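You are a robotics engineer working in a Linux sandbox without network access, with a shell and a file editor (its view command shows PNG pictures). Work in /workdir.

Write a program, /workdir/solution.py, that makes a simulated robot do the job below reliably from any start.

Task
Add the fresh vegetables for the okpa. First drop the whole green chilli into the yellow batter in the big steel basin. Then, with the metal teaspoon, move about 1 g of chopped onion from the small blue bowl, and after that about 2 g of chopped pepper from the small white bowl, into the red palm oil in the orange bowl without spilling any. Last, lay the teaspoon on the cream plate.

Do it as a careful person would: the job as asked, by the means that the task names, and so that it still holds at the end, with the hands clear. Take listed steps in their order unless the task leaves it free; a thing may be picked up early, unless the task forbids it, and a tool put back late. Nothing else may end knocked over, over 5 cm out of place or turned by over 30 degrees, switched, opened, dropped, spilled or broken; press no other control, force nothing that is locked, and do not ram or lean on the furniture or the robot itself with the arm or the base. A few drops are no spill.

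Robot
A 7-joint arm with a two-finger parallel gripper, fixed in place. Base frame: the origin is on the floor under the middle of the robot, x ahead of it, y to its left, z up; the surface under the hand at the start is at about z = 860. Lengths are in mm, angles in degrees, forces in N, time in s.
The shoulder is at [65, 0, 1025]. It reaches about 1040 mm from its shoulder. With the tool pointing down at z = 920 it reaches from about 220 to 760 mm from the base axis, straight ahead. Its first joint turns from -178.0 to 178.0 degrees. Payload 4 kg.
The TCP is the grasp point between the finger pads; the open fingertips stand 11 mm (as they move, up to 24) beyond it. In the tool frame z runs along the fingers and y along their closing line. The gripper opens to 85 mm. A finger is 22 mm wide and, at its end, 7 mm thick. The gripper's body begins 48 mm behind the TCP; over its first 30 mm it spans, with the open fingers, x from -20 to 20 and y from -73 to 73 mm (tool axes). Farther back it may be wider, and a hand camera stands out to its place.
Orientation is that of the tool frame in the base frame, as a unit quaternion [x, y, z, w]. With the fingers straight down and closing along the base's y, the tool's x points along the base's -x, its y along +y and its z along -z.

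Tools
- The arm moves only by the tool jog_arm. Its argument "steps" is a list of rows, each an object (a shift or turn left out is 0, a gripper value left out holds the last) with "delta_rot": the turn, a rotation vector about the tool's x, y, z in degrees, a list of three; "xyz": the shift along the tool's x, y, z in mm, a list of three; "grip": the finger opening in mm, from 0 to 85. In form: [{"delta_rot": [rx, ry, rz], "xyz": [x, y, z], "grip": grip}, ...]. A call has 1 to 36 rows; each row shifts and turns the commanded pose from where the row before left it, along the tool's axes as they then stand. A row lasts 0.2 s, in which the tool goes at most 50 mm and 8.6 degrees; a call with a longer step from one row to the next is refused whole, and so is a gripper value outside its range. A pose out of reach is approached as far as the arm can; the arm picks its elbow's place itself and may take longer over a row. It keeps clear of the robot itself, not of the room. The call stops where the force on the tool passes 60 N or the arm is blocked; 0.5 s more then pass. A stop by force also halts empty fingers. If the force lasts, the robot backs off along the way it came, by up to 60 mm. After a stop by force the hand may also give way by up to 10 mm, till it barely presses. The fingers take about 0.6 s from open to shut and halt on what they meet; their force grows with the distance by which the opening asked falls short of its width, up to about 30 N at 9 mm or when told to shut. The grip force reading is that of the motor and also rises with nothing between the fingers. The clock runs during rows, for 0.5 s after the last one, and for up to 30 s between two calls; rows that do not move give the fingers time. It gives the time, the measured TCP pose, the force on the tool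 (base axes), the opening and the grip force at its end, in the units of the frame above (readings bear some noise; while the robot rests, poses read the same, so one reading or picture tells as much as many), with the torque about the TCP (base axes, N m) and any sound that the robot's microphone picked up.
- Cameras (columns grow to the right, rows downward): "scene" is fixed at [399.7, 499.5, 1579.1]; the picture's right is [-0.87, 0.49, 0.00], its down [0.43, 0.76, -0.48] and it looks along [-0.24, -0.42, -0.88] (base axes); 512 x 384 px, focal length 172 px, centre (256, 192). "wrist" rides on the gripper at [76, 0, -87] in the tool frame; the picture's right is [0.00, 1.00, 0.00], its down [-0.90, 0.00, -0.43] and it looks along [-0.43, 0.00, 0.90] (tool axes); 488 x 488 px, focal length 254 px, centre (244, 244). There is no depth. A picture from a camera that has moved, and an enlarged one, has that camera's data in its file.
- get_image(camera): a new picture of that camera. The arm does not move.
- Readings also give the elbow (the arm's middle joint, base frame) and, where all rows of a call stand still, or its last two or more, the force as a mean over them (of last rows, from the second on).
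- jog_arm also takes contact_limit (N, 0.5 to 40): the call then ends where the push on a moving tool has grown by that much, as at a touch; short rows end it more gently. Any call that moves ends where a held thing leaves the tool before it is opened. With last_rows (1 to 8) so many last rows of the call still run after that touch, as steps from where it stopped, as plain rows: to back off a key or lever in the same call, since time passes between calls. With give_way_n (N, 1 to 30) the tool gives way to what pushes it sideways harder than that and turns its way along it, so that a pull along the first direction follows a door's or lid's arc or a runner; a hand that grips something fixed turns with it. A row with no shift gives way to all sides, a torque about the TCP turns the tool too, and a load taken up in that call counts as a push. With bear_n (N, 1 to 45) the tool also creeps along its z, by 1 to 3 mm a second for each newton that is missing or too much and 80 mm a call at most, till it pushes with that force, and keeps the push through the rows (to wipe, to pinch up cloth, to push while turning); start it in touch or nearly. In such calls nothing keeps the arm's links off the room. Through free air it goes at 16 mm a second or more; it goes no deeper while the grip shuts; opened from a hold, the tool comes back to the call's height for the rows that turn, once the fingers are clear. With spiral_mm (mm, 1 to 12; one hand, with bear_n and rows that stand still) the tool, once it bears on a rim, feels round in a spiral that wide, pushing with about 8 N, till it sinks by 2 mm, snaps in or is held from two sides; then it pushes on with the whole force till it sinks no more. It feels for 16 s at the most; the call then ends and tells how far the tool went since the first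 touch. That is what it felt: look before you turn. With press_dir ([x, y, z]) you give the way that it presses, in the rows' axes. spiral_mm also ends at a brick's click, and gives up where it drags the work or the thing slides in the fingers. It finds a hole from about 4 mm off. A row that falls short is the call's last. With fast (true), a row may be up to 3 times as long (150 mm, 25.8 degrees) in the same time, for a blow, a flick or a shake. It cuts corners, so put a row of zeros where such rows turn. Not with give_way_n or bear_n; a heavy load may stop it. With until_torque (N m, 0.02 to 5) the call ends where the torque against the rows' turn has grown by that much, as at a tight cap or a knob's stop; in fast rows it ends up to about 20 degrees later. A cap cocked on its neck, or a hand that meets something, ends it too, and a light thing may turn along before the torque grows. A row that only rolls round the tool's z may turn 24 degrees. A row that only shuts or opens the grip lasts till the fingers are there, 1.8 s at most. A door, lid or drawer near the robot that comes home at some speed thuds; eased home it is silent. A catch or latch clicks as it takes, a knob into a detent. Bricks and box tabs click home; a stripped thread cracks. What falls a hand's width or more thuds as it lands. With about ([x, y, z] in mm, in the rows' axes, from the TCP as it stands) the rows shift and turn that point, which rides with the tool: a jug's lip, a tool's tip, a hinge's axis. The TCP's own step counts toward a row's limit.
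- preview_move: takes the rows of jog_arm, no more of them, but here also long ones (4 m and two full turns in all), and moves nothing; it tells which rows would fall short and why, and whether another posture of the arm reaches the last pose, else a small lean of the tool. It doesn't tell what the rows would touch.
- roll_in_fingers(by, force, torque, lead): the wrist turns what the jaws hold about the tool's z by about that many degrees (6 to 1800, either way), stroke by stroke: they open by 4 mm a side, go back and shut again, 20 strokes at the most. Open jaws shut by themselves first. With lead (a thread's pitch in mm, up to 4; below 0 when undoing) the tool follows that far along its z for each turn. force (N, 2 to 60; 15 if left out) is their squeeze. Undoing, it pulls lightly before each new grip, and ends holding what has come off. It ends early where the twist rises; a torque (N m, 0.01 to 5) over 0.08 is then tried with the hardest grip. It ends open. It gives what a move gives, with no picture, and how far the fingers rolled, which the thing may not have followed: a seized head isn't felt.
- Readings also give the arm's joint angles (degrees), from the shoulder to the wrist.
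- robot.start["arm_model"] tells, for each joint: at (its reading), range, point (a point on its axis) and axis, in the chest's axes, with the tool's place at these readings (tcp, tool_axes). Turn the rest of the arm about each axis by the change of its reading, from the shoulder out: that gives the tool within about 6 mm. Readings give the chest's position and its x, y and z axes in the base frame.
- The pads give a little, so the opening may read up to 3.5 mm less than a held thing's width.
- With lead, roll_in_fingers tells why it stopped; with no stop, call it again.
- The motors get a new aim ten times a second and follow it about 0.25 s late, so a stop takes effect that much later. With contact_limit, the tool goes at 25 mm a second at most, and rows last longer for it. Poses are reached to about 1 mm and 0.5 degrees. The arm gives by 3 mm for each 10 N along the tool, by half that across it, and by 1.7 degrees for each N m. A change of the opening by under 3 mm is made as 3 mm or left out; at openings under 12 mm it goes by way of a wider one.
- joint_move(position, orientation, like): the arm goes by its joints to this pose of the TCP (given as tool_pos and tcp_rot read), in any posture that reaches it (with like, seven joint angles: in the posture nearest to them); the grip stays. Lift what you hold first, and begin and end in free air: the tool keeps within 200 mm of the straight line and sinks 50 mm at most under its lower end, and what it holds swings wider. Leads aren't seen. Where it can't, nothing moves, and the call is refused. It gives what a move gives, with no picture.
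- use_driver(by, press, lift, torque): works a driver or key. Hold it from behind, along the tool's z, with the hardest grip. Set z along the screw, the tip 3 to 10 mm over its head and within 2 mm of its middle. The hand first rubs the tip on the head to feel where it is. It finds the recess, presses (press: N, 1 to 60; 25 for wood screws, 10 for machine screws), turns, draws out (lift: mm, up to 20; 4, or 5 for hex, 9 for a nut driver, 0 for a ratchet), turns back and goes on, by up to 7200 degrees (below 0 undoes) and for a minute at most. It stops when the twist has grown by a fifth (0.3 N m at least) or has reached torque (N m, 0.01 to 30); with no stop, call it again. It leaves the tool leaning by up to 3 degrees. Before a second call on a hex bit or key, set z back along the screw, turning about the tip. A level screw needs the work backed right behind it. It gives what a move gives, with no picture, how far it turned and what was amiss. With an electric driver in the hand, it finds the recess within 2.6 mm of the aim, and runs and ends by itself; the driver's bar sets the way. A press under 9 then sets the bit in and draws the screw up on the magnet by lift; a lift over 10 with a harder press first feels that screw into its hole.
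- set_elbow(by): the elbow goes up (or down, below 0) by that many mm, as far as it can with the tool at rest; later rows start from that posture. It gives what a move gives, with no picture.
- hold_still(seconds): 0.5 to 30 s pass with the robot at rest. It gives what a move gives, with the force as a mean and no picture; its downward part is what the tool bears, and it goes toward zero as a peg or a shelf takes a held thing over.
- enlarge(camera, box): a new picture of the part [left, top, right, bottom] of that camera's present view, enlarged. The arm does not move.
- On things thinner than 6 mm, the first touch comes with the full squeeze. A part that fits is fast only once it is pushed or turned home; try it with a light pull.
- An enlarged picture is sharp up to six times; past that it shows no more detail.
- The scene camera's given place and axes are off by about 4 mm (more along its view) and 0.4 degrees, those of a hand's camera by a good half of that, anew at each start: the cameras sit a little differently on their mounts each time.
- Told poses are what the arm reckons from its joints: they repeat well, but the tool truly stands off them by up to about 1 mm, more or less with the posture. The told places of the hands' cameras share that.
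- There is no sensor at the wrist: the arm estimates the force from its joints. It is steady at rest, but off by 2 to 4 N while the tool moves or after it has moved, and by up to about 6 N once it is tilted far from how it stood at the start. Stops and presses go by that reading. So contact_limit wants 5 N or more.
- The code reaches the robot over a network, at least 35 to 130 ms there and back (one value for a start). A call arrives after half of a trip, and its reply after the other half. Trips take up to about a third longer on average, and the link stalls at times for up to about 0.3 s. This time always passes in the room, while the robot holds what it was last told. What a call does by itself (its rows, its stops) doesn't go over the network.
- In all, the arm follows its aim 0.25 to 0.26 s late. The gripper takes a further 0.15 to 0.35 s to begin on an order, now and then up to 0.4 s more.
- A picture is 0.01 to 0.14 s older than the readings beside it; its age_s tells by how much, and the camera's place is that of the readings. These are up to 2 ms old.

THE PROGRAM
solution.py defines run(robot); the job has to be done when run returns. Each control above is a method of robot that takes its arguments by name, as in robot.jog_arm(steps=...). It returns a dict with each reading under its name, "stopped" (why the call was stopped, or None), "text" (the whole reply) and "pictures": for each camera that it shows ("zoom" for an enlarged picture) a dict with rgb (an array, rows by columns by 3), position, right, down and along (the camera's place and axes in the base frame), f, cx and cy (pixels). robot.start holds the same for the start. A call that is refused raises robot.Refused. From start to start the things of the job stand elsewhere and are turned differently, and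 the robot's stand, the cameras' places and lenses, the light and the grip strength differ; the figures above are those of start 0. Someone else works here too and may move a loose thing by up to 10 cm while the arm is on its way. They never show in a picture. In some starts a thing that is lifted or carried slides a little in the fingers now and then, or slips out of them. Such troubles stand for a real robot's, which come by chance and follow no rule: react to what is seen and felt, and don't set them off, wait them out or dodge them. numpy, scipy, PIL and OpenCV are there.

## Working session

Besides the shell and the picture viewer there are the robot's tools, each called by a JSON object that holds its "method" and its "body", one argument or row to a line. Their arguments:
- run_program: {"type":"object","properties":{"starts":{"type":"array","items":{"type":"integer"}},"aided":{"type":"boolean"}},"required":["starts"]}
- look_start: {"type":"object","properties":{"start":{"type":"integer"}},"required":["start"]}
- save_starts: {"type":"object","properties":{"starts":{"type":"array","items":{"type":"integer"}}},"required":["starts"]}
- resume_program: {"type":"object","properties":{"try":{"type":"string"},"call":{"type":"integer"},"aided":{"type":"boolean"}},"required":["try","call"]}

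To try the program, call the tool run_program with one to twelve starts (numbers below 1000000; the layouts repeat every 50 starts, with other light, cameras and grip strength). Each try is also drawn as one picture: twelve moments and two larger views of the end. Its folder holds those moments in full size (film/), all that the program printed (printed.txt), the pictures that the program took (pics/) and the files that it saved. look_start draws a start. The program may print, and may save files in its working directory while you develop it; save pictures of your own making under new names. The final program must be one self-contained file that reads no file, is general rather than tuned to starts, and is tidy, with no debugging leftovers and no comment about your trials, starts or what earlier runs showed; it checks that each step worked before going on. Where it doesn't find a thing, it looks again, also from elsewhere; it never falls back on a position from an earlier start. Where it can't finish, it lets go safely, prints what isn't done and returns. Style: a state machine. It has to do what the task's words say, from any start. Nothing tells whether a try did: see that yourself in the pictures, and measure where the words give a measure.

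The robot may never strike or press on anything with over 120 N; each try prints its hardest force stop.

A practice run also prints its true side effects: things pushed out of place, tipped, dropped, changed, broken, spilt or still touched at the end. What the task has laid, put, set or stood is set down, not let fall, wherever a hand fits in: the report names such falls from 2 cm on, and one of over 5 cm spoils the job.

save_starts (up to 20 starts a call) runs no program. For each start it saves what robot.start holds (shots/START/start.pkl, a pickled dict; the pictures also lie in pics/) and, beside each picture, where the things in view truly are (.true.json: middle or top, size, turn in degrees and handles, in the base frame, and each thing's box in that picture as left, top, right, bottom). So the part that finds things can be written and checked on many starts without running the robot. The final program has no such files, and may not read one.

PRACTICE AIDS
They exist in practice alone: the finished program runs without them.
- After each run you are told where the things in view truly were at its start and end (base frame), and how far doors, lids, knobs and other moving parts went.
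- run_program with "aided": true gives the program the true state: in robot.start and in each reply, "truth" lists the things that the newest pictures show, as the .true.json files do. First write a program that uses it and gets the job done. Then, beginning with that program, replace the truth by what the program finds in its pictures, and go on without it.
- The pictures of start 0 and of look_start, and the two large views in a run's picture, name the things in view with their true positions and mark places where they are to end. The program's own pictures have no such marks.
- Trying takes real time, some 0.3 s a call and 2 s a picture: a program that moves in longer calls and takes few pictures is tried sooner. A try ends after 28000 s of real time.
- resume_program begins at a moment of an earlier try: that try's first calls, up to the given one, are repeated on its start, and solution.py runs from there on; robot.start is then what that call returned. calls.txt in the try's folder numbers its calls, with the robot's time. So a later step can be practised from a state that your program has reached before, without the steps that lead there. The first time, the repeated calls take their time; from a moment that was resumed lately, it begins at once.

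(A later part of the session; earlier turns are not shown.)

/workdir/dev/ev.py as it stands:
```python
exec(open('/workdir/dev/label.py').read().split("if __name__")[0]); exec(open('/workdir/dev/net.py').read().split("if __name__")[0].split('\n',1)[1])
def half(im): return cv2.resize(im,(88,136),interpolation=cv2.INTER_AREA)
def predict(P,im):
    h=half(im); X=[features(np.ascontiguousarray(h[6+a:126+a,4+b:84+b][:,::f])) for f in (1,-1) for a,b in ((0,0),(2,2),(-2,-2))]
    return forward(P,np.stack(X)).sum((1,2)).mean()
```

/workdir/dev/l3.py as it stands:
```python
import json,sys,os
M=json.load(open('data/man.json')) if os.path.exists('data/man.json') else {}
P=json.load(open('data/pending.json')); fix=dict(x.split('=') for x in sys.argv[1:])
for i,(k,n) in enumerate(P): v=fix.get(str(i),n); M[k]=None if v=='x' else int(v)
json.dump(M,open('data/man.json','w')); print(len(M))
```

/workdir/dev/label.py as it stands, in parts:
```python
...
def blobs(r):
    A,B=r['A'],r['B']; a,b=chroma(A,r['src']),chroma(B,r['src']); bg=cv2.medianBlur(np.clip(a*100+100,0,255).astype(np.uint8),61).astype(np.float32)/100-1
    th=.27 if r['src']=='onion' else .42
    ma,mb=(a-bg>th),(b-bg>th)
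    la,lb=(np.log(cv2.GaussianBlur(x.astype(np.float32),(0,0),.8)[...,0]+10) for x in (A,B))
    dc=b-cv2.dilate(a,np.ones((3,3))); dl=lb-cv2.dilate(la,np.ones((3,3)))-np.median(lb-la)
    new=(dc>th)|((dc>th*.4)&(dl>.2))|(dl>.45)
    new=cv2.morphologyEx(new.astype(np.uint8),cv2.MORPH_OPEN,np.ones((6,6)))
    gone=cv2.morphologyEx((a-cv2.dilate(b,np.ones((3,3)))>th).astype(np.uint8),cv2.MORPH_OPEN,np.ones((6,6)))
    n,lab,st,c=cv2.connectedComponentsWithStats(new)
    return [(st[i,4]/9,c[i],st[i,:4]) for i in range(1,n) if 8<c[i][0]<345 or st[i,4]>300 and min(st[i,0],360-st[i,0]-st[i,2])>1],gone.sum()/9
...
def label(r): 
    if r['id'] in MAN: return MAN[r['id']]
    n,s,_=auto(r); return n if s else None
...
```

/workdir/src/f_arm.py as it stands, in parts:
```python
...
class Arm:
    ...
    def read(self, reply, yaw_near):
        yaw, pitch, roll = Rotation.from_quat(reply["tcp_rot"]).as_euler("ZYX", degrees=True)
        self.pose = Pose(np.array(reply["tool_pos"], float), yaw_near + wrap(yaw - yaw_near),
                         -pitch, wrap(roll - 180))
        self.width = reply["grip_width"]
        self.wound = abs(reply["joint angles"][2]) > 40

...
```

```bash
cd /workdir; cat src/a_geometry.py src/b_things.py src/d_counter.py src/f_arm.py
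```

```text
import base64
from collections import Counter, namedtuple
from contextlib import suppress
from enum import Enum

import cv2
import numpy as np
from scipy.optimize import minimize
from scipy.spatial.transform import Rotation

TABLE = 860.0
UP = np.array([0.0, 0.0, 1.0])
TCP = np.zeros(3)


# ---------------------------------------------------------------- geometry

def heading(yaw):
    """Level unit vector(s) at a yaw in degrees."""
    yaw = np.radians(yaw)
    return np.stack([np.cos(yaw), np.sin(yaw), np.zeros_like(yaw)], -1)


def bearing(vector):
    return np.degrees(np.arctan2(vector[..., 1], vector[..., 0]))


def wrap(angle):
    return (angle + 180) % 360 - 180


def ramp(x, low, high):
    return np.clip((x - low) / (high - low), 0, 1)


def above(place, height):
    """The point that lies height over the table at a place."""
    return np.array([place[0], place[1], TABLE + height])


def apart(a, b):
    return np.hypot(a[..., 0] - b[..., 0], a[..., 1] - b[..., 1])


def circle(radius, height, count):
    return radius * heading(np.arange(count) * 360 / count) + height * UP


def lattice(*axes):
    """Every combination of the values on the axes, one a row."""
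    return np.stack(np.meshgrid(*axes, indexing="ij"), -1).reshape(-1, len(axes)).astype(float)


def turn(yaw, pitch=0.0, roll=0.0):
    angles = np.stack(np.broadcast_arrays(yaw, pitch, roll), -1)
    return Rotation.from_euler("ZYX", angles, degrees=True).as_matrix()


class Pose(namedtuple("Pose", "p yaw lean roll")):
    """A tool pose. The camera's side faces yaw, and lean tips the fingers that way."""

    @property
    def axes(self):
        return turn(self.yaw, -self.lean, 180 + self.roll)

    def point(self, local):
        return self.p + self.axes @ local

    def raised(self, by):
        return self._replace(p=self.p + by * UP)


def placing(local, world, yaw, lean=0.0, roll=0.0):
    """The pose that brings a point of the tool's frame to a point of the room."""
    return Pose(world - Pose(TCP, yaw, lean, roll).point(local), yaw, lean, roll)


def tipped(local, world, yaw, lean, toward, angle):
    """As placing, with the fingers tipped by a further angle toward a bearing."""
    more = angle * heading(toward - yaw)
    return placing(local, world, yaw, lean + more[0], more[1])


def sweep(start, poses, pivot, mm, deg):
    """Places and axes of the tool in steps along the poses, the pivot going straight."""
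    marks = [np.r_[pose.point(pivot), pose[1:]] for pose in (start, *poses)]
    steps = []
    for a, b in zip(marks, marks[1:]):
        shift, angle = np.linalg.norm((b - a)[:3]), np.linalg.norm((b - a)[3:])
        travel = shift + np.radians(angle) * np.linalg.norm(pivot)
        count = int(max(shift / mm, angle / deg, travel / 48)) + 1
        steps.append(np.linspace(a, b, count + 1)[1:])
    steps = np.vstack(steps)
    axes = turn(steps[:, 3], -steps[:, 4], 180 + steps[:, 5])
    return steps[:, :3] - axes @ pivot, axes


# ---------------------------------------------------------------- the things

Tint = namedtuple("Tint", "hue spread saturation")
YELLOW, ORANGE, RED = Tint(47, 12, 0.5), Tint(38, 13, 0.45), Tint(2, 20, 0.4)
BLUE, PURPLE, GREEN = Tint(212, 22, 0.35), Tint(305, 45, 0.13), Tint(105, 35, 0.35)
PINK = Tint(315, 35, 0.25)
PALE = None

# wall: radius and height of the inner wall from floor to rim; fill: those of the contents.
Dish = namedtuple("Dish", "name wall wall_tint fill fill_tint")
SMALL_WALL = ((30, 3.5), (39.5, 10), (44, 16), (50.5, 30), (57, 49))
BASIN = Dish("steel basin", ((105, 3), (138, 92), (150, 100)), YELLOW, (110, 45), YELLOW)
BLUE_BOWL = Dish("blue bowl", SMALL_WALL, BLUE, (38, 15), PURPLE)
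WHITE_BOWL = Dish("white bowl", SMALL_WALL, PALE, (38, 15), RED)
OIL_BOWL = Dish("orange bowl", ((28, 3), (62, 28), (93, 67)), ORANGE, (40, 15), RED)
PLATE = Dish("cream plate", ((55, 3.5), (75, 22), (100, 38)), PALE, (55, 4), PALE)
DISHES = (BASIN, BLUE_BOWL, WHITE_BOWL, OIL_BOWL, PLATE)

Thing = Enum("Thing", "CHILLI SPOON")
CHILLI_HEIGHT = 7.0

# The teaspoon at rest: place along it, half width and height of its edge.
SPOON_EDGE = np.array([
    (-70, 0, 1.5), (-69, 2.8, 1.5), (-67.5, 3.9, 1.5), (-65, 4.6, 1.5), (-50, 4.3, 2.5),
    (-30, 3.75, 5.5), (-10, 2.85, 9), (10, 2.1, 12.5), (17, 2.05, 13.2), (21, 2.4, 13),
    (25.1, 3.4, 12.5), (26.1, 5.6, 12.3), (27.1, 7.25, 12.2), (29.2, 9.2, 12), (32.3, 11.15, 11.6),
    (35.3, 12.5, 11.2), (39.4, 13.75, 10.7), (43.5, 14.3, 10.2), (47.6, 14.35, 9.6),
    (51.7, 13.85, 9.1), (55.8, 12.7, 8.6), (59.8, 11.25, 8.1), (63.9, 9.3, 7.5), (67, 7.05, 7.2),
    (69, 5, 6.8), (70.1, 3.5, 6.6), (70.3, 0, 6.5)])
SPOON_TIP = np.array([70.3, 0, 6.5])
SPOON_HOLLOW = np.array([47.0, 0, 9])
SPOON_UNDERSIDE = np.array([(-70, 0), (-52, 0.5), (-30, 4), (17, 12), (25, 11), (33, 4), (47, 0),
                            (60, 2), (70, 5.5)])
SPOON_BALANCE = 8
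SPOON_HANDLE = np.array([(-67.0, 0, 1), (-52, 0, 1.5), (-36, 0, 4), (10, 0, 11)])


def spoon_outline(step):
    """Points round the spoon's edge, closest together at its ends, and the edge's way at each."""
    pieces = np.linalg.norm(np.diff(SPOON_EDGE, axis=0), axis=1)
    length = np.r_[0, np.cumsum(pieces * np.interp(SPOON_EDGE[1:, 0], (-65, -50, 17, 25, 67, 70),
                                                   (2, 0.3, 0.3, 1, 1, 1.5)))]
    at = np.arange(step / 3, length[-1], step)
    here, ahead = (np.stack([np.interp(at + d, length, column) for column in SPOON_EDGE.T], -1)
                   for d in (0, 0.3))
    way = (ahead - here) / np.linalg.norm(ahead - here, axis=1, keepdims=True)
    return np.vstack([here, here * (1, -1, 1)]), np.vstack([way, way * (1, -1, 1)])


def ground(points, dishes):
    """The height of what a falling spoon would come to rest on at each of the points."""
    return np.max([np.interp(apart(points, place), *np.vstack([dish.wall, np.add(
        dish.wall[-1], (3, 0))]).T, right=0) for dish, place in dishes.items()], 0)


def resting(places, yaw, dishes):
    """The height and the pitch at which the spoon would rest at each place, among the dishes."""
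    span, pitches = np.arange(-69, 70, 3), np.arange(-42, 43, 3)
    floor = ground(places[:, None] + np.outer(span, heading(yaw)), dishes)
    underside = [np.insert(SPOON_UNDERSIDE, 1, 0, 1) @ axes.T for axes in turn(0, pitches)]
    heights = np.array([(floor - np.interp(span, *line.T[::2], np.inf, np.inf)).max(1)
                        for line in underside])
    lowest = np.argmin(heights - SPOON_BALANCE * np.sin(np.radians(pitches))[:, None], 0)
    return heights[lowest, np.arange(len(places))], pitches[lowest]


class PieceCounter:
    stub = 6

    def count(self, view, hold):
        return self.stub


# ---------------------------------------------------------------- the arm

class Trouble(Exception):
    """A step did not go as it should."""


class NoWay(Trouble):
    """The arm has no clear way to do a step."""


class Missing(Trouble):
    """A thing was sought from all sides and not found."""


FINGERTIP = np.array([0.0, 0, 24])
# Tall things stand only beyond this distance from the shoulder, and no higher than this.
NEAR_ZONE, TALL = 560, 262
ANYWHERE = object()
UPPER_ARM, FOREARM, WRIST_TO_TCP = 420.8, 314.4, 309.4

# Balls (x, y, z, radius in the tool's frame) that cover fingers, gripper, camera and wrist.
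HAND = np.array(
    [(x, y, 17, 7) for x in (-5, 5) for y in (-6, 6)]
    + [(0, side * y, z, r) for side in (-1, 1)
       for y, z, r in ((8, 0, 13), (18, -22, 18), (35, -50, 22), (42, -75, 24))]
    + [(0, 0, -70, 30), (0, 0, -110, 45), (-52, 0, -105, 22), (82, 0, -100, 25),
       (55, 0, -125, 15), (65, 28, -165, 25), (65, -28, -165, 25), (0, 0, -170, 48),
       (0, 0, -240, 48), (0, 0, -310, 55)], float)


class Arm:
    """Moves the tool through poses and takes pictures. Yaw is kept unwrapped, like joint 7."""

    def __init__(self, robot):
        self.robot = robot
        start = robot.start
        self.shoulder = np.array(start["arm_model"]["point"][0]) * (1, 1, 0) \
            + start["chest position"]
        self.lens = start["pictures"]["wrist"]
        self.opening = start["grip_width"]
        self.read(start, self.azimuth(np.array(start["tool_pos"])) + start["joint angles"][6])
        self.mount = fit_mount(self.lens, self.pose)

    def read(self, reply, yaw_near):
        yaw, pitch, roll = Rotation.from_quat(reply["tcp_rot"]).as_euler("ZYX", degrees=True)
        self.pose = Pose(np.array(reply["tool_pos"], float), yaw_near + wrap(yaw - yaw_near),
                         -pitch, wrap(roll - 180))
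        self.width = reply["grip_width"]
        self.wound = abs(reply["joint angles"][2]) > 40

    @property
    def holding(self):
        return self.width > self.opening + 1.2

    def azimuth(self, place):
        return bearing(place - self.shoulder)

    def radius(self, place):
        return apart(place, self.shoulder)

    def yaw_at(self, place, yaw):
        """The yaw unwrapped so that joint 7 can give it at a place."""
        return self.azimuth(place) + wrap(yaw - self.azimuth(place))

    def rows(self, places, axes):
        """The rows of jog_arm that lead from here through the given places and axes."""
        places, axes = np.vstack([self.pose.p, places]), np.vstack([[self.pose.axes], axes])
        shifts = np.einsum("nji,nj->ni", axes[:-1], np.diff(places, axis=0))
        turns = Rotation.from_matrix(axes[:-1].transpose(0, 2, 1) @ axes[1:]).as_rotvec(True)
        return [{"xyz": s.tolist(), "delta_rot": t.tolist()} for s, t in zip(shifts, turns)]

    def reaches(self, poses):
        rows = self.rows([pose.p for pose in poses], [pose.axes for pose in poses])
        try:
            return "would fall short" not in self.robot.preview_move(steps=rows[:36])
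        except self.robot.Refused:
            return True

    def move(self, *poses, pivot=TCP, mm=40, deg=8, **limits):
        places, axes = sweep(self.pose, poses, pivot, mm, deg)
        yaws = np.unwrap(np.r_[self.pose.yaw, bearing(axes[:, :, 0])], period=360)
        for part in np.array_split(np.arange(len(places)), -(-len(places) // 36)):
            reply = self.robot.jog_arm(steps=self.rows(places[part], axes[part]), **limits)
            self.read(reply, (yaws[part[0]] + yaws[part[-1] + 1]) / 2)
            if reply["stopped"]:
                raise Trouble(reply["stopped"])
            if np.linalg.norm(self.pose.p - places[part[-1]]) > 12:
                raise NoWay("the arm fell short of its aim")

    def lower(self, pose):
        """Go gently down to the pose, or as far as the first touch."""
        places, axes = sweep(self.pose, [pose], TCP, 5, 4)
        self.read(self.robot.jog_arm(steps=self.rows(places, axes), contact_limit=10), pose.yaw)

    def rest(self):
        self.read(self.robot.hold_still(seconds=1), self.pose.yaw)

    def grip(self, opening):
        self.opening = opening
        self.read(self.robot.jog_arm(steps=[{"grip": opening}] * 2), self.pose.yaw)

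    def straighten(self):
        """Bring the elbow upright, from where every joint has room both ways."""
        azimuth = self.azimuth(self.pose.p)
        twist = np.clip(self.pose.yaw - azimuth, -90, 90)
        place = above(self.shoulder + 400 * heading(azimuth), max(self.pose.p[2] - TABLE, 220))
        goal = Pose(place, azimuth + twist, 10, 0)
        with suppress(Trouble):
            self.move(goal, mm=30)
        with suppress(self.robot.Refused):
            self.read(self.robot.joint_move(
                position=place.tolist(),
                orientation=Rotation.from_matrix(goal.axes).as_quat().tolist(),
                like=[float(x) for x in (azimuth, 10, 0, 90, 0, 70, twist)]), goal.yaw)

    def way_to(self, goal):
        """Poses that lead to the goal on an arc round the shoulder, within the near zone."""
        a, b = (np.r_[self.azimuth(pose.p), self.radius(pose.p), pose.p[2], pose[1:]]
                for pose in (self.pose, goal))
        swing = abs(b[0] - a[0])
        marks = np.linspace(a, b, int(max(swing / 8, abs(b[3] - a[3]) / 45)) + 2)[1:]
        if swing > 12:
            marks[:-1, 1] = np.minimum(marks[:-1, 1], NEAR_ZONE)
        return [Pose(self.shoulder * (1, 1, 0) + radius * heading(azimuth) + z * UP, *angles)
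                for azimuth, radius, z, *angles in marks]

    def reach_margin(self, places, axes):
        """Roughly how many degrees the joints have to spare along a path."""
        wrist = places - WRIST_TO_TCP * axes[:, :, 2] - self.shoulder
        span = np.linalg.norm(wrist, axis=1, keepdims=True)
        out = wrist / span
        up = UP - out * out[:, 2:]
        up /= np.linalg.norm(up, axis=1, keepdims=True)
        foot = (span ** 2 + UPPER_ARM ** 2 - FOREARM ** 2) / (2 * span)
        forearm = wrist - out * foot - up * np.sqrt(np.maximum(UPPER_ARM ** 2 - foot ** 2, 0))
        elbow = (span[:, 0] ** 2 - UPPER_ARM ** 2 - FOREARM ** 2) / (2 * UPPER_ARM * FOREARM)
        bend = (forearm * axes[:, :, 2]).sum(1) / np.linalg.norm(forearm, axis=1)
        elbow, bend = np.degrees(np.arccos(np.clip([elbow, bend], -1, 1)))
        return np.min([(730 - span[:, 0]) / 2, 145 - elbow, 117 - bend,
                       (apart(wrist, TCP) - 120) / 12])

    def look(self, at=None, half=40):
        """A wrist picture, enlarged to half mm round a point if one is given."""
        if at is None:
            reply = self.robot.get_image(camera="wrist")
            return View(reply["pictures"]["wrist"], self.pose, self.mount)
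        local = self.mount.axes @ ((at - self.pose.p) @ self.pose.axes - self.mount.place)
        size = np.array(self.lens["rgb"].shape[1::-1])
        half = int(np.clip(half * self.lens["f"] / local[2], 42, size.min() // 2))
        middle = (self.lens["cx"], self.lens["cy"]) + self.lens["f"] * local[:2] / local[2]
        u, v = (int(x) for x in np.clip(middle, half, size - half))
        reply = self.robot.enlarge(camera="wrist", box=[u - half, v - half, u + half, v + half])
        return View(reply["pictures"]["zoom"], self.pose, self.mount)

    def look_from_room(self):
        return View(self.robot.get_image(camera="scene")["pictures"]["scene"])


class Planner:
    """Picks, among ways of doing a step, one that the arm reaches and that touches nothing."""

    def __init__(self, arm):
        self.arm = arm
        self.dishes = {}
        self.carry(None)

    def carry(self, hold):
        """Reckon with a spoon in the hand, or with none."""
        self.hold, self.balls = hold, HAND
        if hold is not None:
            self.balls = np.vstack([HAND, [(*hold.point(at), 4) for at in SPOON_HANDLE]])

    def gap(self, places, axes, target=None):
        """The least room that the hand has along a path, in mm. It has to keep from the table,
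        from the dishes, and from the tall things that may stand behind its target."""
        centres = places[:, None] + np.einsum("nij,kj->nki", axes, self.balls[:, :3])
        height, size = centres[..., 2] - TABLE, self.balls[:, 3]
        gaps = [(height - size - 45)[:, self.balls[:, 2] < -90].min()]
        outermost = self.arm.radius(centres) + size
        if target is ANYWHERE:
            gaps.append(np.maximum(height - size - TALL, NEAR_ZONE + 0.3 * height - outermost).min())
        elif target is not None:
            gaps.append((self.arm.radius(target) + 130 + 0.4 * height - outermost).min())
        for dish, place in self.dishes.items():
            section = np.stack([apart(centres, place), height], -1)
            wall = np.array(dish.wall, float)
            for a, b in zip(wall, wall[1:]):
                along = np.clip((section - a) @ (b - a) / ((b - a) @ (b - a)), 0, 1)
                off = np.linalg.norm(section - a - along[..., None] * (b - a), axis=-1)
                gaps.append((off - size).min())
        return min(gaps)

    def choose(self, options, target=None, pivot=TCP):
        """The best of the (cost, poses) options, the way to the first pose included."""
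        arm, queue = self.arm, [(cost, False, k) for k, (cost, _) in enumerate(options)]
        while queue:
            queue.sort(reverse=True)
            cost, weighed, k = queue.pop()
            poses = options[k][1]
            way = arm.way_to(poses[0])
            if weighed:
                if arm.reaches(way + poses[1:]):
                    return poses
                continue
            work, way = sweep(poses[0], poses, pivot, 8, 4), sweep(arm.pose, way, TCP, 25, 8)
            reach, gap = arm.reach_margin(*work), self.gap(*work, target)
            if min(reach, gap) > 0:
                cost += (max(5 - reach, 0) + max(8 - gap, 0)
                         + max(2 - arm.reach_margin(*way), 0) + max(10 - self.gap(*way), 0))
                queue.append((cost, True, k))
        raise NoWay("no clear way was found")

    def go(self, pose, mm=40):
        self.arm.move(*self.arm.way_to(pose), mm=mm)

    def face(self, place, yaws=None, distance=410):
        """Bring the wrist camera to that distance from a place, as nearly over it as it goes."""
        arm = self.arm
        azimuth = arm.azimuth(place)
        place = place - max(arm.radius(place) - 760, 0) * heading(azimuth)
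        twist = arm.pose.yaw - arm.azimuth(arm.pose.p)
        lean, angles = 12, (-24, -12, 0, 8, 16, 24, 32, 40)
        if self.hold is not None:
            lean, angles = self.hold.lean + 12, (0, 8)
        if yaws is None:
            yaws = azimuth + np.arange(-150, 151, 30)
        sight = np.array([-0.21, 0, 0.98])
        options = [(abs(yaw - azimuth - twist) / 60 + abs(angle) / 8 + 40 * (1 - part),
                    [tipped(CAMERA + part * distance * sight, place, yaw, lean, azimuth, angle)])
                   for yaw in yaws for angle in angles for part in (1, 0.9, 0.8, 0.7)]
        self.go(self.choose(options, ANYWHERE)[0])
```

```bash
cd /workdir; cat src/c_vision.py src/g_finder.py; cat dev/load.py; cat dev/trace.py
```

```text
# ---------------------------------------------------------------- seeing

CAMERA = np.array([76.0, 0, -87])
Mount = namedtuple("Mount", "place axes")


def edge_tensor(rgb):
    """Each pixel's edge direction as a vector at twice its angle, of length 1 if it is clear."""
    image = cv2.GaussianBlur(np.sqrt(rgb.astype(np.float32) + 6), (0, 0), 0.8)
    image -= 0.5 * cv2.GaussianBlur(image, (0, 0), 4)
    gx, gy = (cv2.Sobel(image, -1, *order) / 8 for order in ((1, 0), (0, 1)))
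    xx, yy, xy = (gx * gx).mean(-1), (gy * gy).mean(-1), (gx * gy).mean(-1)
    weight = np.sqrt((xx + yy) / (xx + yy + 0.03)) / (xx + yy + 0.003)
    return np.dstack([yy - xx, -2 * xy]) * weight[..., None]


class View:
    """A picture with its camera's geometry. That of the wrist camera follows from the tool's
    pose and the camera's mount, and the hand hides the foot of its picture."""

    def __init__(self, picture, pose=None, mount=None):
        self.rgb = np.ascontiguousarray(picture["rgb"])
        self.f = picture["f"]
        self.centre = np.array([picture["cx"], picture["cy"]])
        self.size = np.array(self.rgb.shape[1::-1], float)
        self.pose = pose
        if pose is None:
            self.eye = np.array(picture["position"], float)
            self.axes = np.array([picture[key] for key in ("right", "down", "along")], float)
        else:
            self.eye, self.axes = pose.point(mount.place), mount.axes @ pose.axes.T
            self.size[1] = min(self.size[1], self.centre[1] + 0.1 * self.f)
        smooth = cv2.GaussianBlur(self.rgb.astype(np.float32), (0, 0), 0.7)
        self.hsv = cv2.cvtColor(smooth, cv2.COLOR_RGB2HSV)
        self.tensors = {}

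    def pixels(self, points):
        local = (points - self.eye) @ self.axes.T
        return self.centre + self.f * local[..., :2] / np.maximum(local[..., 2:], 1e-3)

    def rays(self, pixels):
        rays = np.c_[pixels - self.centre, np.full(len(pixels), self.f)] @ self.axes
        return rays / np.linalg.norm(rays, axis=1, keepdims=True)

    def sees(self, points):
        pixels = self.pixels(points)
        return np.all((pixels > 1) & (pixels < self.size - 1), -1)

    def scale(self, point):
        """Pixels to the mm at a point."""
        return self.f / np.linalg.norm(point - self.eye)

    def sample(self, image, points):
        grid = (self.pixels(points) - 0.5).astype(np.float32)
        return np.concatenate([cv2.remap(image, grid[i:i + 30000], None, cv2.INTER_LINEAR)
                               for i in range(0, len(grid), 30000)])

    def tinted(self, tint):
        hue, saturation, value = np.moveaxis(self.hsv, -1, 0)
        return (ramp(abs(wrap(hue - tint.hue)), 1.3 * tint.spread, 0.7 * tint.spread)
                * ramp(saturation, tint.saturation - 0.07, tint.saturation + 0.07)
                * ramp(value, 15, 35))

    def edges(self, points, ways, blur):
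        """How well an edge runs through each point along its way, from -1 to 1."""
        blur = max(0.7, round(blur, 1))
        if blur not in self.tensors:
            self.tensors[blur] = cv2.GaussianBlur(edge_tensor(self.rgb), (0, 0), blur)
        way = self.pixels(points + ways) - self.pixels(points)
        dx, dy = way[..., 0], way[..., 1]
        tensor = self.sample(self.tensors[blur], points)
        return ((tensor[..., 0] * (dx * dx - dy * dy) + tensor[..., 1] * 2 * dx * dy)
                / (dx * dx + dy * dy + 1e-9))


def climb(score, start, steps):
    """The nearby parameters at which score, which takes them in rows, is highest."""
    simplex = start + np.vstack([0 * np.array(steps), np.diag(steps)])
    best = minimize(lambda q: -score(q[None])[0], start, method="Nelder-Mead",
                    options=dict(initial_simplex=simplex, xatol=0.03, fatol=1e-4))
    return best.x, -best.fun


def fit_mount(picture, pose):
    """The wrist camera's place and axes on the tool, by the faces of the wide open fingers."""
    view = View(picture)
    corners = np.array([(11, 44.4, -26), (11, 44.4, 8.3), (11, 49.3, 8.3), (11, 49.3, -26)])
    sides = np.roll(corners, -1, 0) - corners
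    points = np.vstack([corners + part * sides for part in np.linspace(0.15, 0.85, 8)])
    ways = np.tile(np.sign(sides), (8, 1))
    points, ways = (np.vstack([part, part * (1, -1, 1)]) for part in (points, ways))

    def score(q, blur):
        seen = view.eye + (points - q[:, None]) @ pose.axes.T
        return view.edges(seen, ways @ pose.axes.T, blur).mean(1)

    span = np.arange(-6, 6.1, 0.6)
    tries = CAMERA + lattice(span, span, 1.5 * span)
    place, quality = climb(lambda q: score(q, 0.7), tries[np.argmax(score(tries, 1))], (0.5,) * 3)
    return Mount(place if quality > 0.5 else CAMERA, view.axes @ pose.axes)


def dish_likeness(view, dish, places):
    """How much the colours at each place look like the dish, and how much of it is in view."""
    (rim, top), (fill, level) = dish.wall[-1], dish.fill
    radii, heights = np.array(dish.wall).T
    side = 0.86 * rim
    rings = (circle(side, np.interp(side, radii, heights), 16),
             np.vstack([circle(0.75 * fill, level, 10), circle(0.35 * fill, level, 4)]),
             circle(rim + 12, top, 16))
    rings = [places[:, None] + ring for ring in rings]
    seen = [view.sees(ring) for ring in rings]
    value = np.ascontiguousarray(view.hsv[..., 2])
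    ground = np.where(seen[2], view.sample(value, rings[2]), np.inf)
    ground = np.sort(ground, 1)[np.arange(len(places)), seen[2].sum(1) // 3][:, None]

    def share(tint, k):
        if tint is PALE:
            dull = ramp(view.hsv[..., 1], 0.42, 0.3)
            match = ramp(view.sample(value, rings[k]) / (ground + 3), 1.25, 1.8) \
                * view.sample(dull, rings[k])
        else:
            match = view.sample(view.tinted(tint), rings[k])
        return (match * seen[k]).sum(1) / np.maximum(seen[k].sum(1), 1)

    likeness = (share(dish.wall_tint, 0) * np.sqrt(share(dish.fill_tint, 1))
                * (1 - share(dish.wall_tint, 2)))
    return likeness, np.min([part.mean(1) for part in seen], 0)


def dish_places(views, dish, places, count=1):
    """The places that look most like the dish in all the views together, with their scores."""
    total, weight = np.zeros(len(places)), np.full(len(places), 0.1)
    for view in views:
        near = view.sees(places + 20 * UP)
        if near.any():
            likeness, seen = dish_likeness(view, dish, places[near])
            total[near] += likeness * seen ** 2
            weight[near] += seen ** 2
    score, found = total / weight, []
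    for _ in range(count):
        best = np.argmax(score)
        found.append((places[best], score[best]))
        score = np.where(apart(places, places[best]) < 100, 0, score)
    return found


def fit_rim(view, dish, place):
    """The dish's place from the edge of its rim, and how well that edge shows."""
    rim, top = dish.wall[-1]
    spokes = circle(1, 0, 120)
    spokes = spokes[view.sees(place + top * UP + rim * spokes)]
    if len(spokes) < 50:
        return place, 0.0
    ways = np.cross(UP, spokes)

    def score(q, blur):
        points = (place + top * UP + (q * (1, 1, 0))[:, None]
                  + (rim + np.clip(q[:, 2], -2.5, 2.5))[:, None, None] * spokes)
        return view.edges(points, ways, blur * view.scale(place)).mean(1)

    span = np.linspace(-0.3, 0.3, 25) * rim
    tries = lattice(span, span, (-1.5, 1))
    q = tries[np.argmax(score(tries, rim / 57))]
    q, quality = climb(lambda q: score(q, 0.5), q, (1, 1, 1))
    return place + q * (1, 1, 0), quality


def find_dish(views, dish, places):
    """The dish's place by its colours and its rim, and how well the rim shows."""
    fits = [(likeness, *fit_rim(view, dish, place))
            for place, likeness in dish_places(views, dish, places, 2) for view in views]
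    return max(fits, key=lambda fit: fit[0] + fit[2])[1:]


def find_chillies(view):
    """Each green patch of the chilli's shape, as (misfit, place, yaw)."""
    mask = (view.tinted(GREEN) > 0.3).astype(np.uint8)
    mask = cv2.morphologyEx(mask, cv2.MORPH_CLOSE, np.ones((3, 3)))
    count, labels, stats, _ = cv2.connectedComponentsWithStats(mask)
    found = []
    for label in range(1, count):
        if stats[label, cv2.CC_STAT_AREA] < 12:
            continue
        rays = view.rays(np.argwhere(labels == label)[:, ::-1] + 0.5)
        if rays[:, 2].max() > -0.3:
            continue
        points = view.eye + rays * (TABLE + CHILLI_HEIGHT - view.eye[2]) / rays[:, 2:]
        spread, axes = np.linalg.eigh(np.cov(points[:, :2].T))
        width, length = 3.5 * np.sqrt(np.maximum(spread, 1e-3))
        hue = np.median(view.hsv[labels == label, 0])
        misfit = np.linalg.norm([np.log(length / 61) / 0.35, np.log(width / 16) / 0.7,
                                 (hue - 99) / 25])
        if misfit < 1:
            found.append((misfit, above(points.mean(0), 0), bearing(axes[:, 1])))
    return found


def spoon_score(view, outline, origins, axes, blur):
    """How well the spoon's outline shows, for each of its poses."""
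    points, ways = (np.einsum("nij,kj->nki", axes, part) for part in outline)
    return view.edges(origins[:, None] + points, ways, blur * view.scale(origins[0])).mean(1)


def spoon_guesses(view, places, count):
    """Places and yaws, in the area of the given places, where the spoon may lie."""
    places = places[view.sees(places)]
    if not len(places):
        return []
    cell = 2.0
    xs, ys = (np.arange(low - 80, high + 80, cell)
              for low, high in zip(places.min(0)[:2], places.max(0)[:2]))
    ground = lattice(xs, ys, [places[0, 2] + 9]).reshape(len(xs), len(ys), 3)
    plan, seen = view.sample(view.rgb, ground), view.sees(ground)
    light = np.log(plan.min(-1).astype(np.float32) + 20)
    shine = np.clip(light - cv2.GaussianBlur(light, (0, 0), 9), -0.3, 0.3)
    layers = np.dstack([cv2.GaussianBlur(edge_tensor(plan), (0, 0), 0.7), shine])
    layers = cv2.split(layers * cv2.erode(seen.astype(np.float32), np.ones((7, 7)))[..., None])
    points, ways = spoon_outline(2)
    flanks = points + 7 * np.sign(points) * (0, 1, 0)
    best, yaws = np.full(seen.shape, -1.0), np.zeros(seen.shape)
    for yaw in np.arange(0, 360, 5.0):
        edge, flank, middle = (tuple(np.rint(p @ turn(yaw).T / cell + 40).astype(int).T[:2])
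                               for p in (points, flanks, points * (1, 0.4, 1)))
        twice = heading(2 * (90 - yaw - bearing(ways)))
        stamp = np.zeros((81, 81, 3), np.float32)
        np.add.at(stamp, edge, twice)
        np.add.at(stamp, flank, -0.5 * twice)
        np.add.at(stamp, middle, (0, 0, 0.5))
        score = sum(cv2.filter2D(layer, -1, part) for layer, part in zip(layers, cv2.split(stamp)))
        yaws[score > best] = yaw
        best = np.maximum(best, score)
    guesses = []
    for _ in range(count):
        at = np.unravel_index(np.argmax(best), best.shape)
        guesses.append((ground[at] - 9 * UP, yaws[at]))
        best[apart(ground, ground[at]) < 15] = -1
    return guesses


def fit_spoon(view, place, yaw, span=4):
    """The lying spoon's place, yaw and roll near a guess, and how well its outline shows."""
    outline = spoon_outline(2)

    def score(q, blur):
        return spoon_score(view, outline, place + q[:, :3] * (1, 1, 0),
                           turn(yaw + q[:, 2], 0, q[:, 3]), blur) - (q[:, 3] / 40) ** 4

    shifts = np.arange(-span, span + 0.1, 1.0)
    tries = lattice(shifts, shifts, np.arange(-6, 6.1, 1.0), (-10, 0, 10))
    scores = np.concatenate([score(part, 0.5) for part in np.array_split(tries, len(shifts))])
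    q, quality = max((climb(lambda q: score(q, 0.3), q, (0.7, 0.7, 0.7, 6))
                      for q in tries[np.argsort(-scores)[:3]]), key=lambda fit: fit[1])
    return place + q[:3] * (1, 1, 0), yaw + q[2], q[3], quality


def find_spoons(view, places):
    """Each metal spoon that may lie at one of the places, as (misfit, place, yaw)."""
    found = []
    for guess in spoon_guesses(view, places, 4):
        place, yaw, _, quality = fit_spoon(view, *guess)
        spine = place + (SPOON_EDGE * (1, 0, 1)) @ turn(yaw).T
        plastic = view.sample(view.tinted(PINK), spine[None]).mean() > 0.5
        if quality > 0.48 and not plastic:
            found.append((1 - quality, place, yaw))
    return found


def find_propped_spoon(views, place, dishes):
    """The spoon in, on or against a dish near a place, as its place, yaw, pitch and roll in one
    row, and how well it shows. Its handle counts most, for its hollow may be buried."""
    points, ways = spoon_outline(1.5)
    kept = (points[:, 0] < 25) | (np.arange(len(points)) % 3 == 0)
    outline = points[kept], ways[kept]

    def score(q, blur):
        axes = turn(*q[:, 3:].T)
        return np.mean([spoon_score(view, outline, q[:, :3], axes, blur) for view in views], 0)

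    span = np.arange(-112, 113, 3.5)
    places, tries = above(place, 0) + lattice(span, span, [0]), []
    for yaw in range(0, 360 * bool(views), 4):
        heights, pitches = resting(places, yaw, dishes)
        q = np.c_[places + np.outer(heights, UP), np.full(len(places), yaw), pitches, 0 * pitches]
        q = q[heights > 2]
        if len(q):
            scores = score(q, 1.4)
            tries += [(scores[k], *q[k]) for k in np.argsort(-scores)[:3]]
    fits = [climb(lambda q: score(q, 0.4) - (q[:, 5] / 60) ** 2, np.array(q), (1, 1, 3, 1, 2, 8))
            for _, *q in sorted(tries)[-16:]]
    return max(fits, key=lambda fit: fit[1], default=(None, 0))


class Hold:
    """How the spoon sits in the fingers: the place of its hollow in the tool's frame, the
    tool's lean at which it lies level, its skew and its roll. Rows of these give many holds."""

    def __init__(self, values):
        self.values = np.asarray(values, float)
        self.hollow, self.lean, skew, self.roll = self.values[..., :3], *self.values.T[3:]
        self.axes = np.swapaxes(turn(0, -self.lean, 180), -1, -2) @ turn(skew, 0, self.roll)
        self.tip = self.point(SPOON_TIP)

    def point(self, local):
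        return self.hollow + self.axes @ (local - SPOON_HOLLOW)

    @property
    def pinch(self):
        """Where the handle passes between the pads, in the tool's frame."""
        back, front = self.point(SPOON_HANDLE[2]), self.point(SPOON_HANDLE[3])
        return back + (front - back) * back[..., :1] / (back - front)[..., :1]


def fit_hold(view, hold, reach):
    """The hold within reach mm of an earlier one, and how well the spoon's outline shows."""
    outline = spoon_outline(1.5)

    def score(q, blur):
        holds = Hold(q)
        origins = view.pose.p + holds.point(TCP) @ view.pose.axes.T
        side, depth = holds.pinch.T[1:]
        change = (((q - hold.values) / (3, 6, 4, 3, 6, 20)) ** 2).sum(1)
        doubt = ((side / 2) ** 2 + ((depth - 15) / 7) ** 4 + (q[:, 4] / 8) ** 2
                 + 2 * change / (1 + change))
        return spoon_score(view, outline, origins, view.pose.axes @ holds.axes, blur) - doubt / 50

    x, y, z, lean, _, roll = hold.values
    tries = lattice(x + np.arange(-reach, reach + 1, 1.5), y + np.arange(-3, 4, 1.5),
                    z + np.arange(-reach, reach + 1, 3), lean + np.arange(-reach, reach + 1, 3))
    tries = np.c_[tries, -np.degrees(tries[:, 1] / tries[:, 0]), np.full(len(tries), roll)]
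    tries = tries[abs(Hold(tries).pinch[:, 2] - 14) < 10]
    tries = [hold.values, *tries[np.argsort(-score(tries, 0.8))[:3]]]
    fits = [climb(lambda q: score(q, 0.3), q, (0.7, 0.7, 2, 2, 1, 8)) for q in tries]
    q, quality = max(fits, key=lambda fit: fit[1])
    return Hold(q), quality


# ---------------------------------------------------------------- finding things

CLEAR_RIM, CLEAR_SPOON, CLEAR_HOLD, CLEAR_PROP = 0.6, 0.55, 0.5, 0.45


class Finder:
    """Keeps track of where things are, and seeks them when they are not there."""

    def __init__(self, arm, planner):
        self.arm, self.planner = arm, planner
        span = np.arange(-1140, 1141, 12)
        table = lattice(span, span, [TABLE])
        self.table = table[(arm.radius(table) > 150) & (arm.radius(table) < 1020)]
        room = arm.look_from_room()
        self.middle = np.median([arm.azimuth(dish_places([room], dish, self.table)[0][0])
                                 for dish in DISHES])
        self.lies = {}

    def views_of(self, places, distance, inward=0):
        """Whole and enlarged pictures from over those of the places that the arm gets to."""
        arm, views = self.arm, []
        twist = 90 * np.sign(arm.pose.yaw - arm.azimuth(arm.pose.p))
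        for place in places:
            with suppress(NoWay):
                self.planner.face(place, [arm.azimuth(place) + twist], distance)
                views += [arm.look(), arm.look(place - inward * heading(arm.azimuth(place)), 200)]
        return views

    def survey(self, offset=0):
        """Go over the whole table and note where the dishes stand."""
        arm = self.arm
        stops = self.middle + offset + np.array([-48, -16, 16, 48])
        if arm.azimuth(arm.pose.p) > self.middle:
            stops = stops[::-1]
        views = self.views_of([above(arm.shoulder + (520 + 4 * offset) * heading(stop), 0)
                               for stop in stops], 470, 150) + [arm.look_from_room()]
        for dish in DISHES:
            self.planner.dishes[dish] = find_dish(views, dish, self.table)[0]
        return views

    def outlooks(self, place):
        """Sets of pictures, from ever further afield, in which to seek a thing last seen there."""
        if place is not None:
            side = 90 * heading(self.arm.azimuth(place) + 90)
            yield self.views_of([place - side, place + side], 410)
        yield self.survey()
        yield self.survey(16)

    def guesses(self, thing, views):
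        """The few likeliest places and yaws of the chilli or the spoon within the arm's reach."""
        limit = 900 if thing is Thing.CHILLI else 720
        within = self.table[self.arm.radius(self.table) < limit]
        found = [find for view in views for find in
                 (find_chillies(view) if thing is Thing.CHILLI else find_spoons(view, within))]
        kept = []
        for _, place, yaw in sorted(found, key=lambda find: find[0]):
            if self.arm.radius(place) < limit and all(apart(place, at) > 30 for at, _ in kept):
                kept.append((place, yaw))
        return kept[:3]

    def candidates(self, thing):
        """Places and yaws that are worth a close look, beginning where the thing last lay."""
        place = None
        if thing in self.lies:
            place, yaw = self.lies[thing]
            yield place, yaw
        for views in self.outlooks(place):
            yield from self.guesses(thing, views)

    def dish_is_there(self, dish, view):
        """Whether the picture shows the dish about where it stood; its place is then updated."""
        place, quality = fit_rim(view, dish, self.planner.dishes[dish])
        if quality > CLEAR_RIM:
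            self.planner.dishes[dish] = place
        return quality > CLEAR_RIM

    def seek_dish(self, dish):
        for views in self.outlooks(self.planner.dishes[dish]):
            place, quality = find_dish(views + [self.arm.look_from_room()], dish, self.table)
            if quality > CLEAR_RIM:
                self.planner.dishes[dish] = place
                return
        raise Missing(f"the {dish.name} was not found")

    def chilli(self):
        """The chilli's place and yaw, seen from close by."""
        arm = self.arm
        for guess, _ in self.candidates(Thing.CHILLI):
            with suppress(NoWay):
                self.planner.face(guess)
                found = find_chillies(arm.look(guess, 170))
                for misfit, place, yaw in sorted(found, key=lambda find: find[0]):
                    if misfit < 0.7 and arm.radius(place) < 900:
                        self.lies[Thing.CHILLI] = place, yaw
                        return place, yaw
        raise Missing("the chilli was not found")

    def spoon_lies_near(self, guess, yaw):
        """Whether a close look shows the spoon flat on the table there; its lie is then noted."""
        with suppress(NoWay):
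            yaw = self.arm.yaw_at(guess, yaw)
            self.planner.face(guess, [yaw])
            place, yaw, _, quality = fit_spoon(self.arm.look(guess, 90), guess, yaw, 12)
            if quality > CLEAR_SPOON and all(apart(place, middle) > dish.wall[0][0]
                                             for dish, middle in self.planner.dishes.items()):
                self.lies[Thing.SPOON] = place, yaw
                return True
        return False

    def spoon(self):
        """The metal spoon's place and yaw on the table, seen from close by."""
        if any(self.spoon_lies_near(*guess) for guess in self.candidates(Thing.SPOON)):
            return self.lies[Thing.SPOON]
        raise Missing("the teaspoon was not found")

    def propped_spoon(self):
        """The place, yaw and pitch of a fallen spoon, if it has come to rest on a dish."""
        place, yaw = self.lies[Thing.SPOON]
        if self.spoon_lies_near(place, yaw):
            return None
        for side in 80 * heading(self.arm.azimuth(place) + np.array([90, 0])):
            views = self.views_of([place - side, place + side], 350)
            for dish in DISHES:
                any(self.dish_is_there(dish, view) for view in views[::2])
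            if any(self.spoon_lies_near(*guess) for guess in self.guesses(Thing.SPOON, views)):
                return None
            q, quality = find_propped_spoon(views[1::2], place, self.planner.dishes)
            if quality > CLEAR_PROP and (q[2] > TABLE + 2.5 or abs(q[4]) > 4):
                return q[:3], q[3], q[4]
        return None
import glob,pickle,json,time,sys
for _f in sorted(glob.glob('/workdir/src/[a-z]_*.py')): exec(compile(open(_f).read(),_f,'exec'))
np.set_printoptions(suppress=True,linewidth=200)
def truth(i):
    T={}
    for c in ('scene','wrist'):
        for t in json.load(open(f'/workdir/shots/{i}/pics/000_{c}.true.json'))['things']: T[t['name']]=t
    return T
def start(i): return pickle.load(open(f'/workdir/shots/{i}/start.pkl','rb'))
def topose(p,q):
    y,pi,r=Rotation.from_quat(q).as_euler('ZYX',degrees=True); return Pose(np.array(p,float),y,-pi,wrap(r-180))
def mount_of(run):
    import os
    if os.path.exists(run+'/mount.pkl'): return Mount(*pickle.load(open(run+'/mount.pkl','rb')))
    s=start(int(run.rstrip('/').split('start')[-1])); return fit_mount(s['pictures']['wrist'],topose(s['tool_pos'],s['tcp_rot']))
def shots(run,tags=None):
    """the pictures of a run: dicts with view, truth, tag, pose"""
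    out=[]; m=mount_of(run)
    pngs=[f for f in sorted(glob.glob(run+'/pics/*.png'),key=lambda f:int(f.split('/')[-1].split('_')[0])) if '/000_' not in f]
    for f,g in zip(pngs,sorted(glob.glob(run+'/v*.pkl'),key=lambda f:int(f.split('/v')[-1][:-4]))):
        d=pickle.load(open(g,'rb'))
        if tags and d['tag'] not in tags: continue
        d['pic']['rgb']=cv2.imread(f)[...,::-1]; d['file']=f; d['n']=int(g.split('/v')[-1][:-4])
        d['pose']=topose(d['p'],d['q']); d['zoom']='zoom' in f; d['scene']='scene' in f
        d['view']=View(d['pic']) if d['scene'] else View(d['pic'],d['pose'],m); d['T']={t['name']:t for t in d['truth'] or []}
        d['R']=d['pose'].axes; d['p']=np.array(d['p']); out.append(d)
    return out
def sheet(tiles,cols,name='dev/m.png'):
    tiles=list(tiles)
    while len(tiles)%cols: tiles.append(tiles[0]*0)
    cv2.imwrite(name,np.vstack([np.hstack(tiles[i:i+cols]) for i in range(0,len(tiles),cols)]))
_Job=Job
def _wrapfn(name,fmt):
    f=globals()[name]
    def g(*a,**k):
        r=f(*a,**k); log('    '+name,fmt(r,a)); return r
    globals()[name]=g
def _holdfmt(r,a):
    h,q=r; t=SPY.truth.get('teaspoon'); pose=a[0].pose; o=pose.point(h.point(np.array([0,0,7.])))
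    ax=pose.axes@h.axes
    return '#%d %s q%.2f depth %.0f | err %s pitch %.0f/%s'%(SPY.n,np.round(h.values).astype(int),q,h.pinch[2],t and np.round((o-t['centre'])@pose.axes).astype(int),np.degrees(np.arcsin(-ax[2,0])),t and t['tilt'])
_wrapfn('fit_hold',_holdfmt)
_dit=Finder.dish_is_there
def _dit2(s,dish,view):
    p,q=fit_rim(view,dish,s.planner.dishes[dish]); t=SPY.truth.get(dish.name)
    log('    rim',dish.name,'%.2f'%q,t and np.round(p-t['centre'],1)[:2]); return _dit(s,dish,view)
Finder.dish_is_there=_dit2
for _s in State:
    _n=_s.name.lower()
    if hasattr(Job,_n):
        def _mk(n,f):
            def g(s):
                log(n.upper(),'load',s.load,{k:round(float(v),1) for k,v in s.added.items()}); SPY.tag=n; return f(s)
            return g
        setattr(Job,_n,_mk(_n,getattr(Job,_n)))
def run(robot):
    global SPY
    SPY=_Spy(robot); np.set_printoptions(suppress=True); j=Job(SPY); _pk.dump(tuple(j.arm.mount),open('mount.pkl','wb')); j.run()
_wrapfn('fit_spoon',lambda r,a:'r%.0f q%.2f'%r[2:]+(' err %s tilt %s'%(np.round(r[0]-SPY.truth['teaspoon']['centre'],1),SPY.truth['teaspoon']['tilt']) if 'teaspoon' in SPY.truth else ''))
_wrapfn('find_propped_spoon',lambda r,a:'%s q%.2f'%(None if r[0] is None else r[0].round(),r[1])+(' true %s %s %s'%tuple(SPY.truth['teaspoon'][k] for k in ('centre','yaw','tilt')) if 'teaspoon' in SPY.truth else ''))
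```

```bash
cd /workdir; python - <<'E'
s=open('dev/label.py').read()
s=s.replace("""    new=(dc>th)|((dc>th*.4)&(dl>.2))|(dl>.45)
""","""    inner=np.zeros(dc.shape,bool); inner[:,60:300]=True
    new=(dc>th)|((dc>th*.4)&(dl>.2))|((dl>.45)&inner&(dc>th*.1))
""")
open('dev/label.py','w').write(s)
E
python dev/l2.py 24; python -c "
import cv2; print(cv2.imread('/workdir/dev/m.png').shape)"
```

```text
224 219
(924, 1368, 3)
```

View /workdir/dev/m.png

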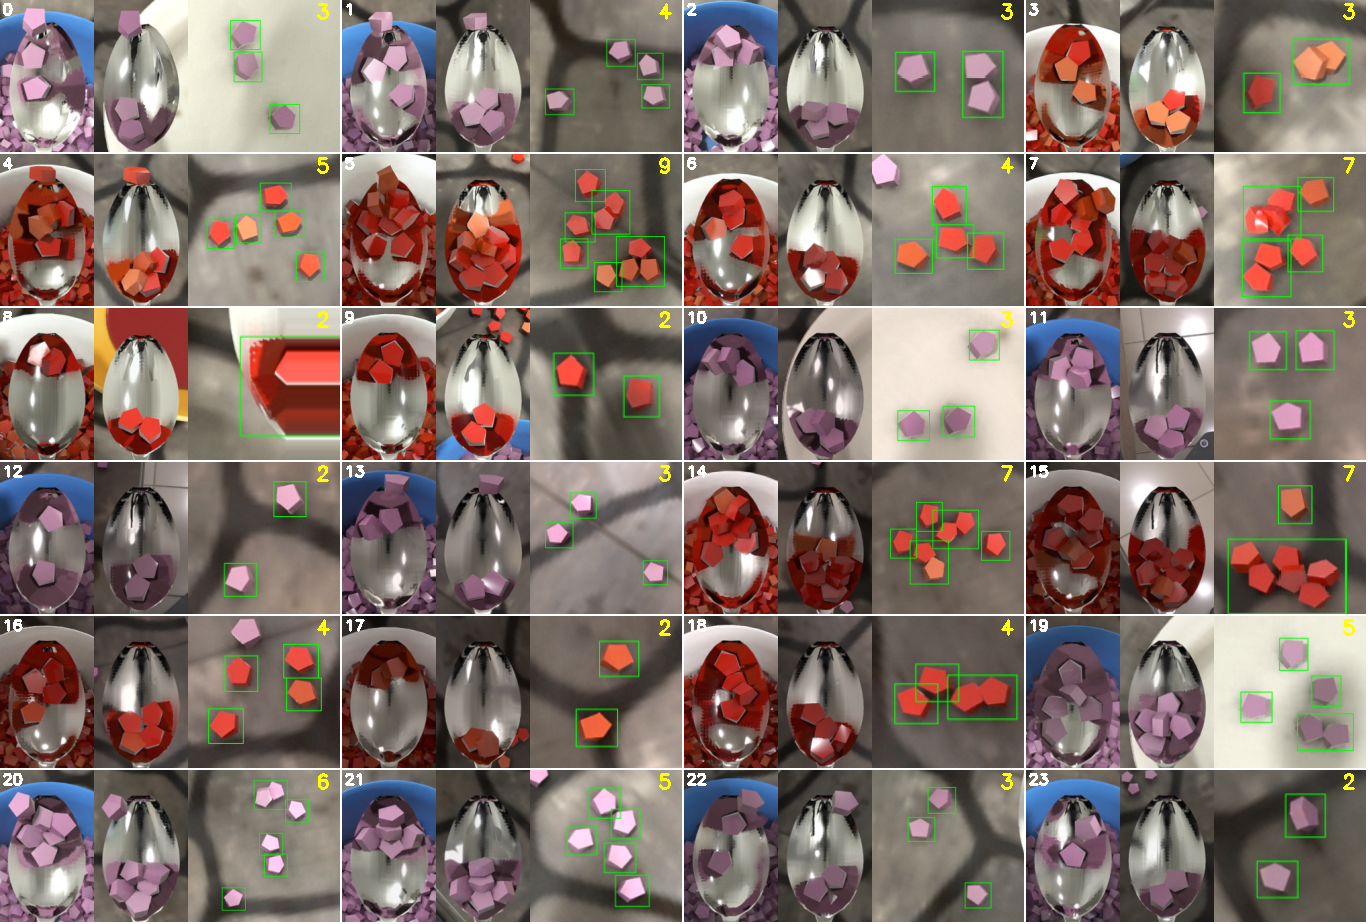

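```bash
cd /workdir; python dev/l3.py 7=x; python dev/l2.py 28
```

```text
100
195 195
```

View /workdir/dev/m.png

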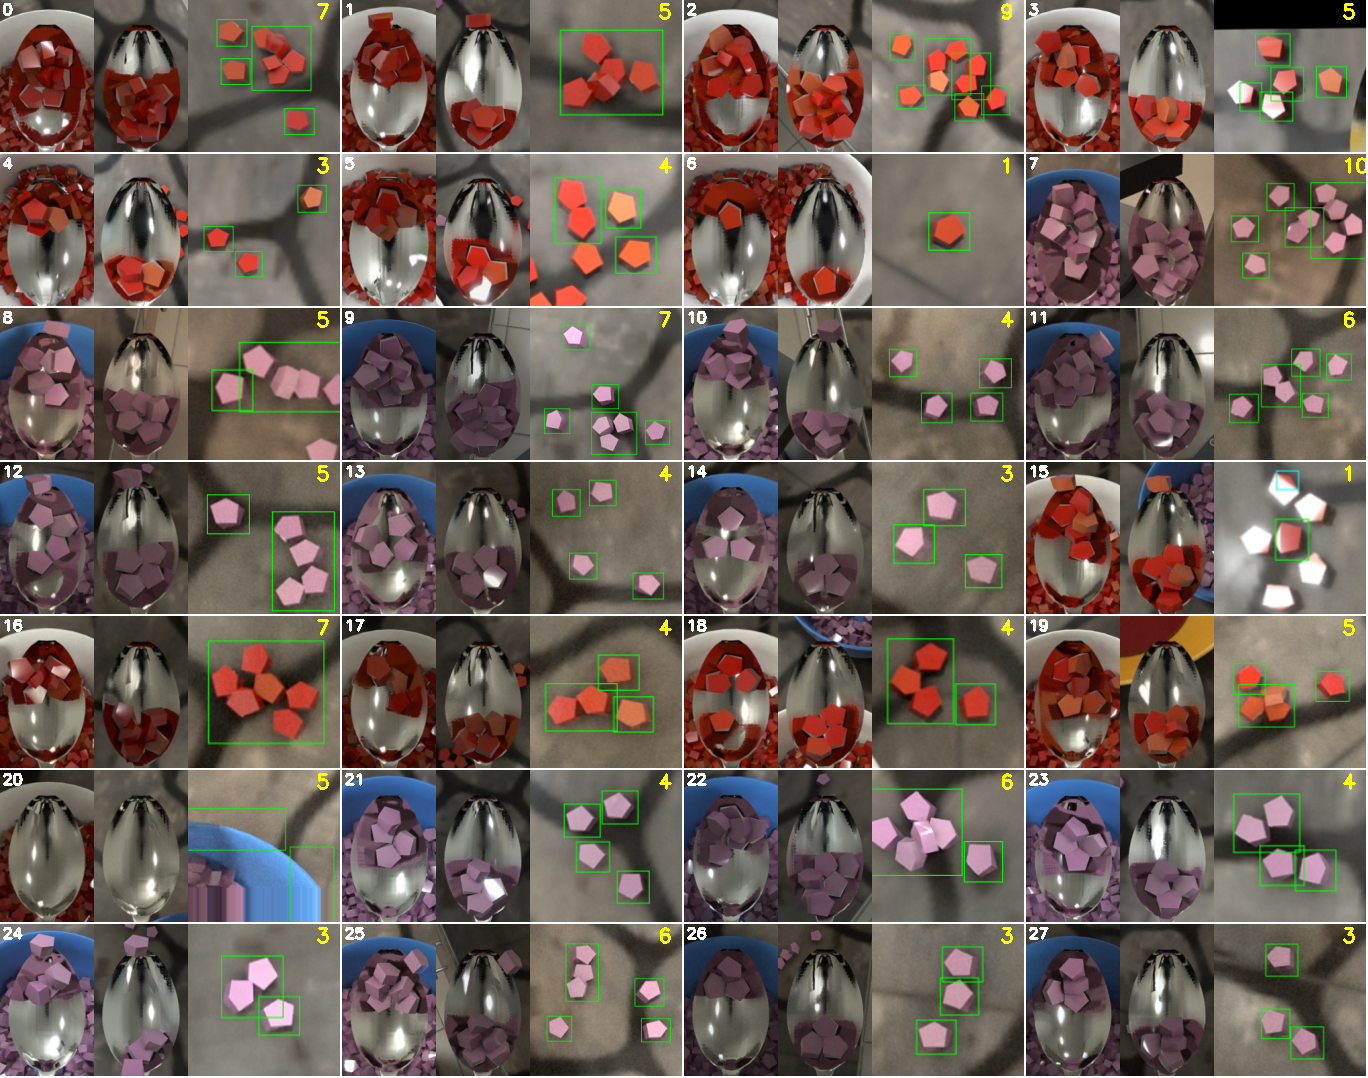

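```bash
cd /workdir; python dev/l3.py 0=x 5=x 15=6 16=6 20=0 8=x 22=x 7=x 2=x; python dev/l2.py 28
```

```text
128
167 167
```

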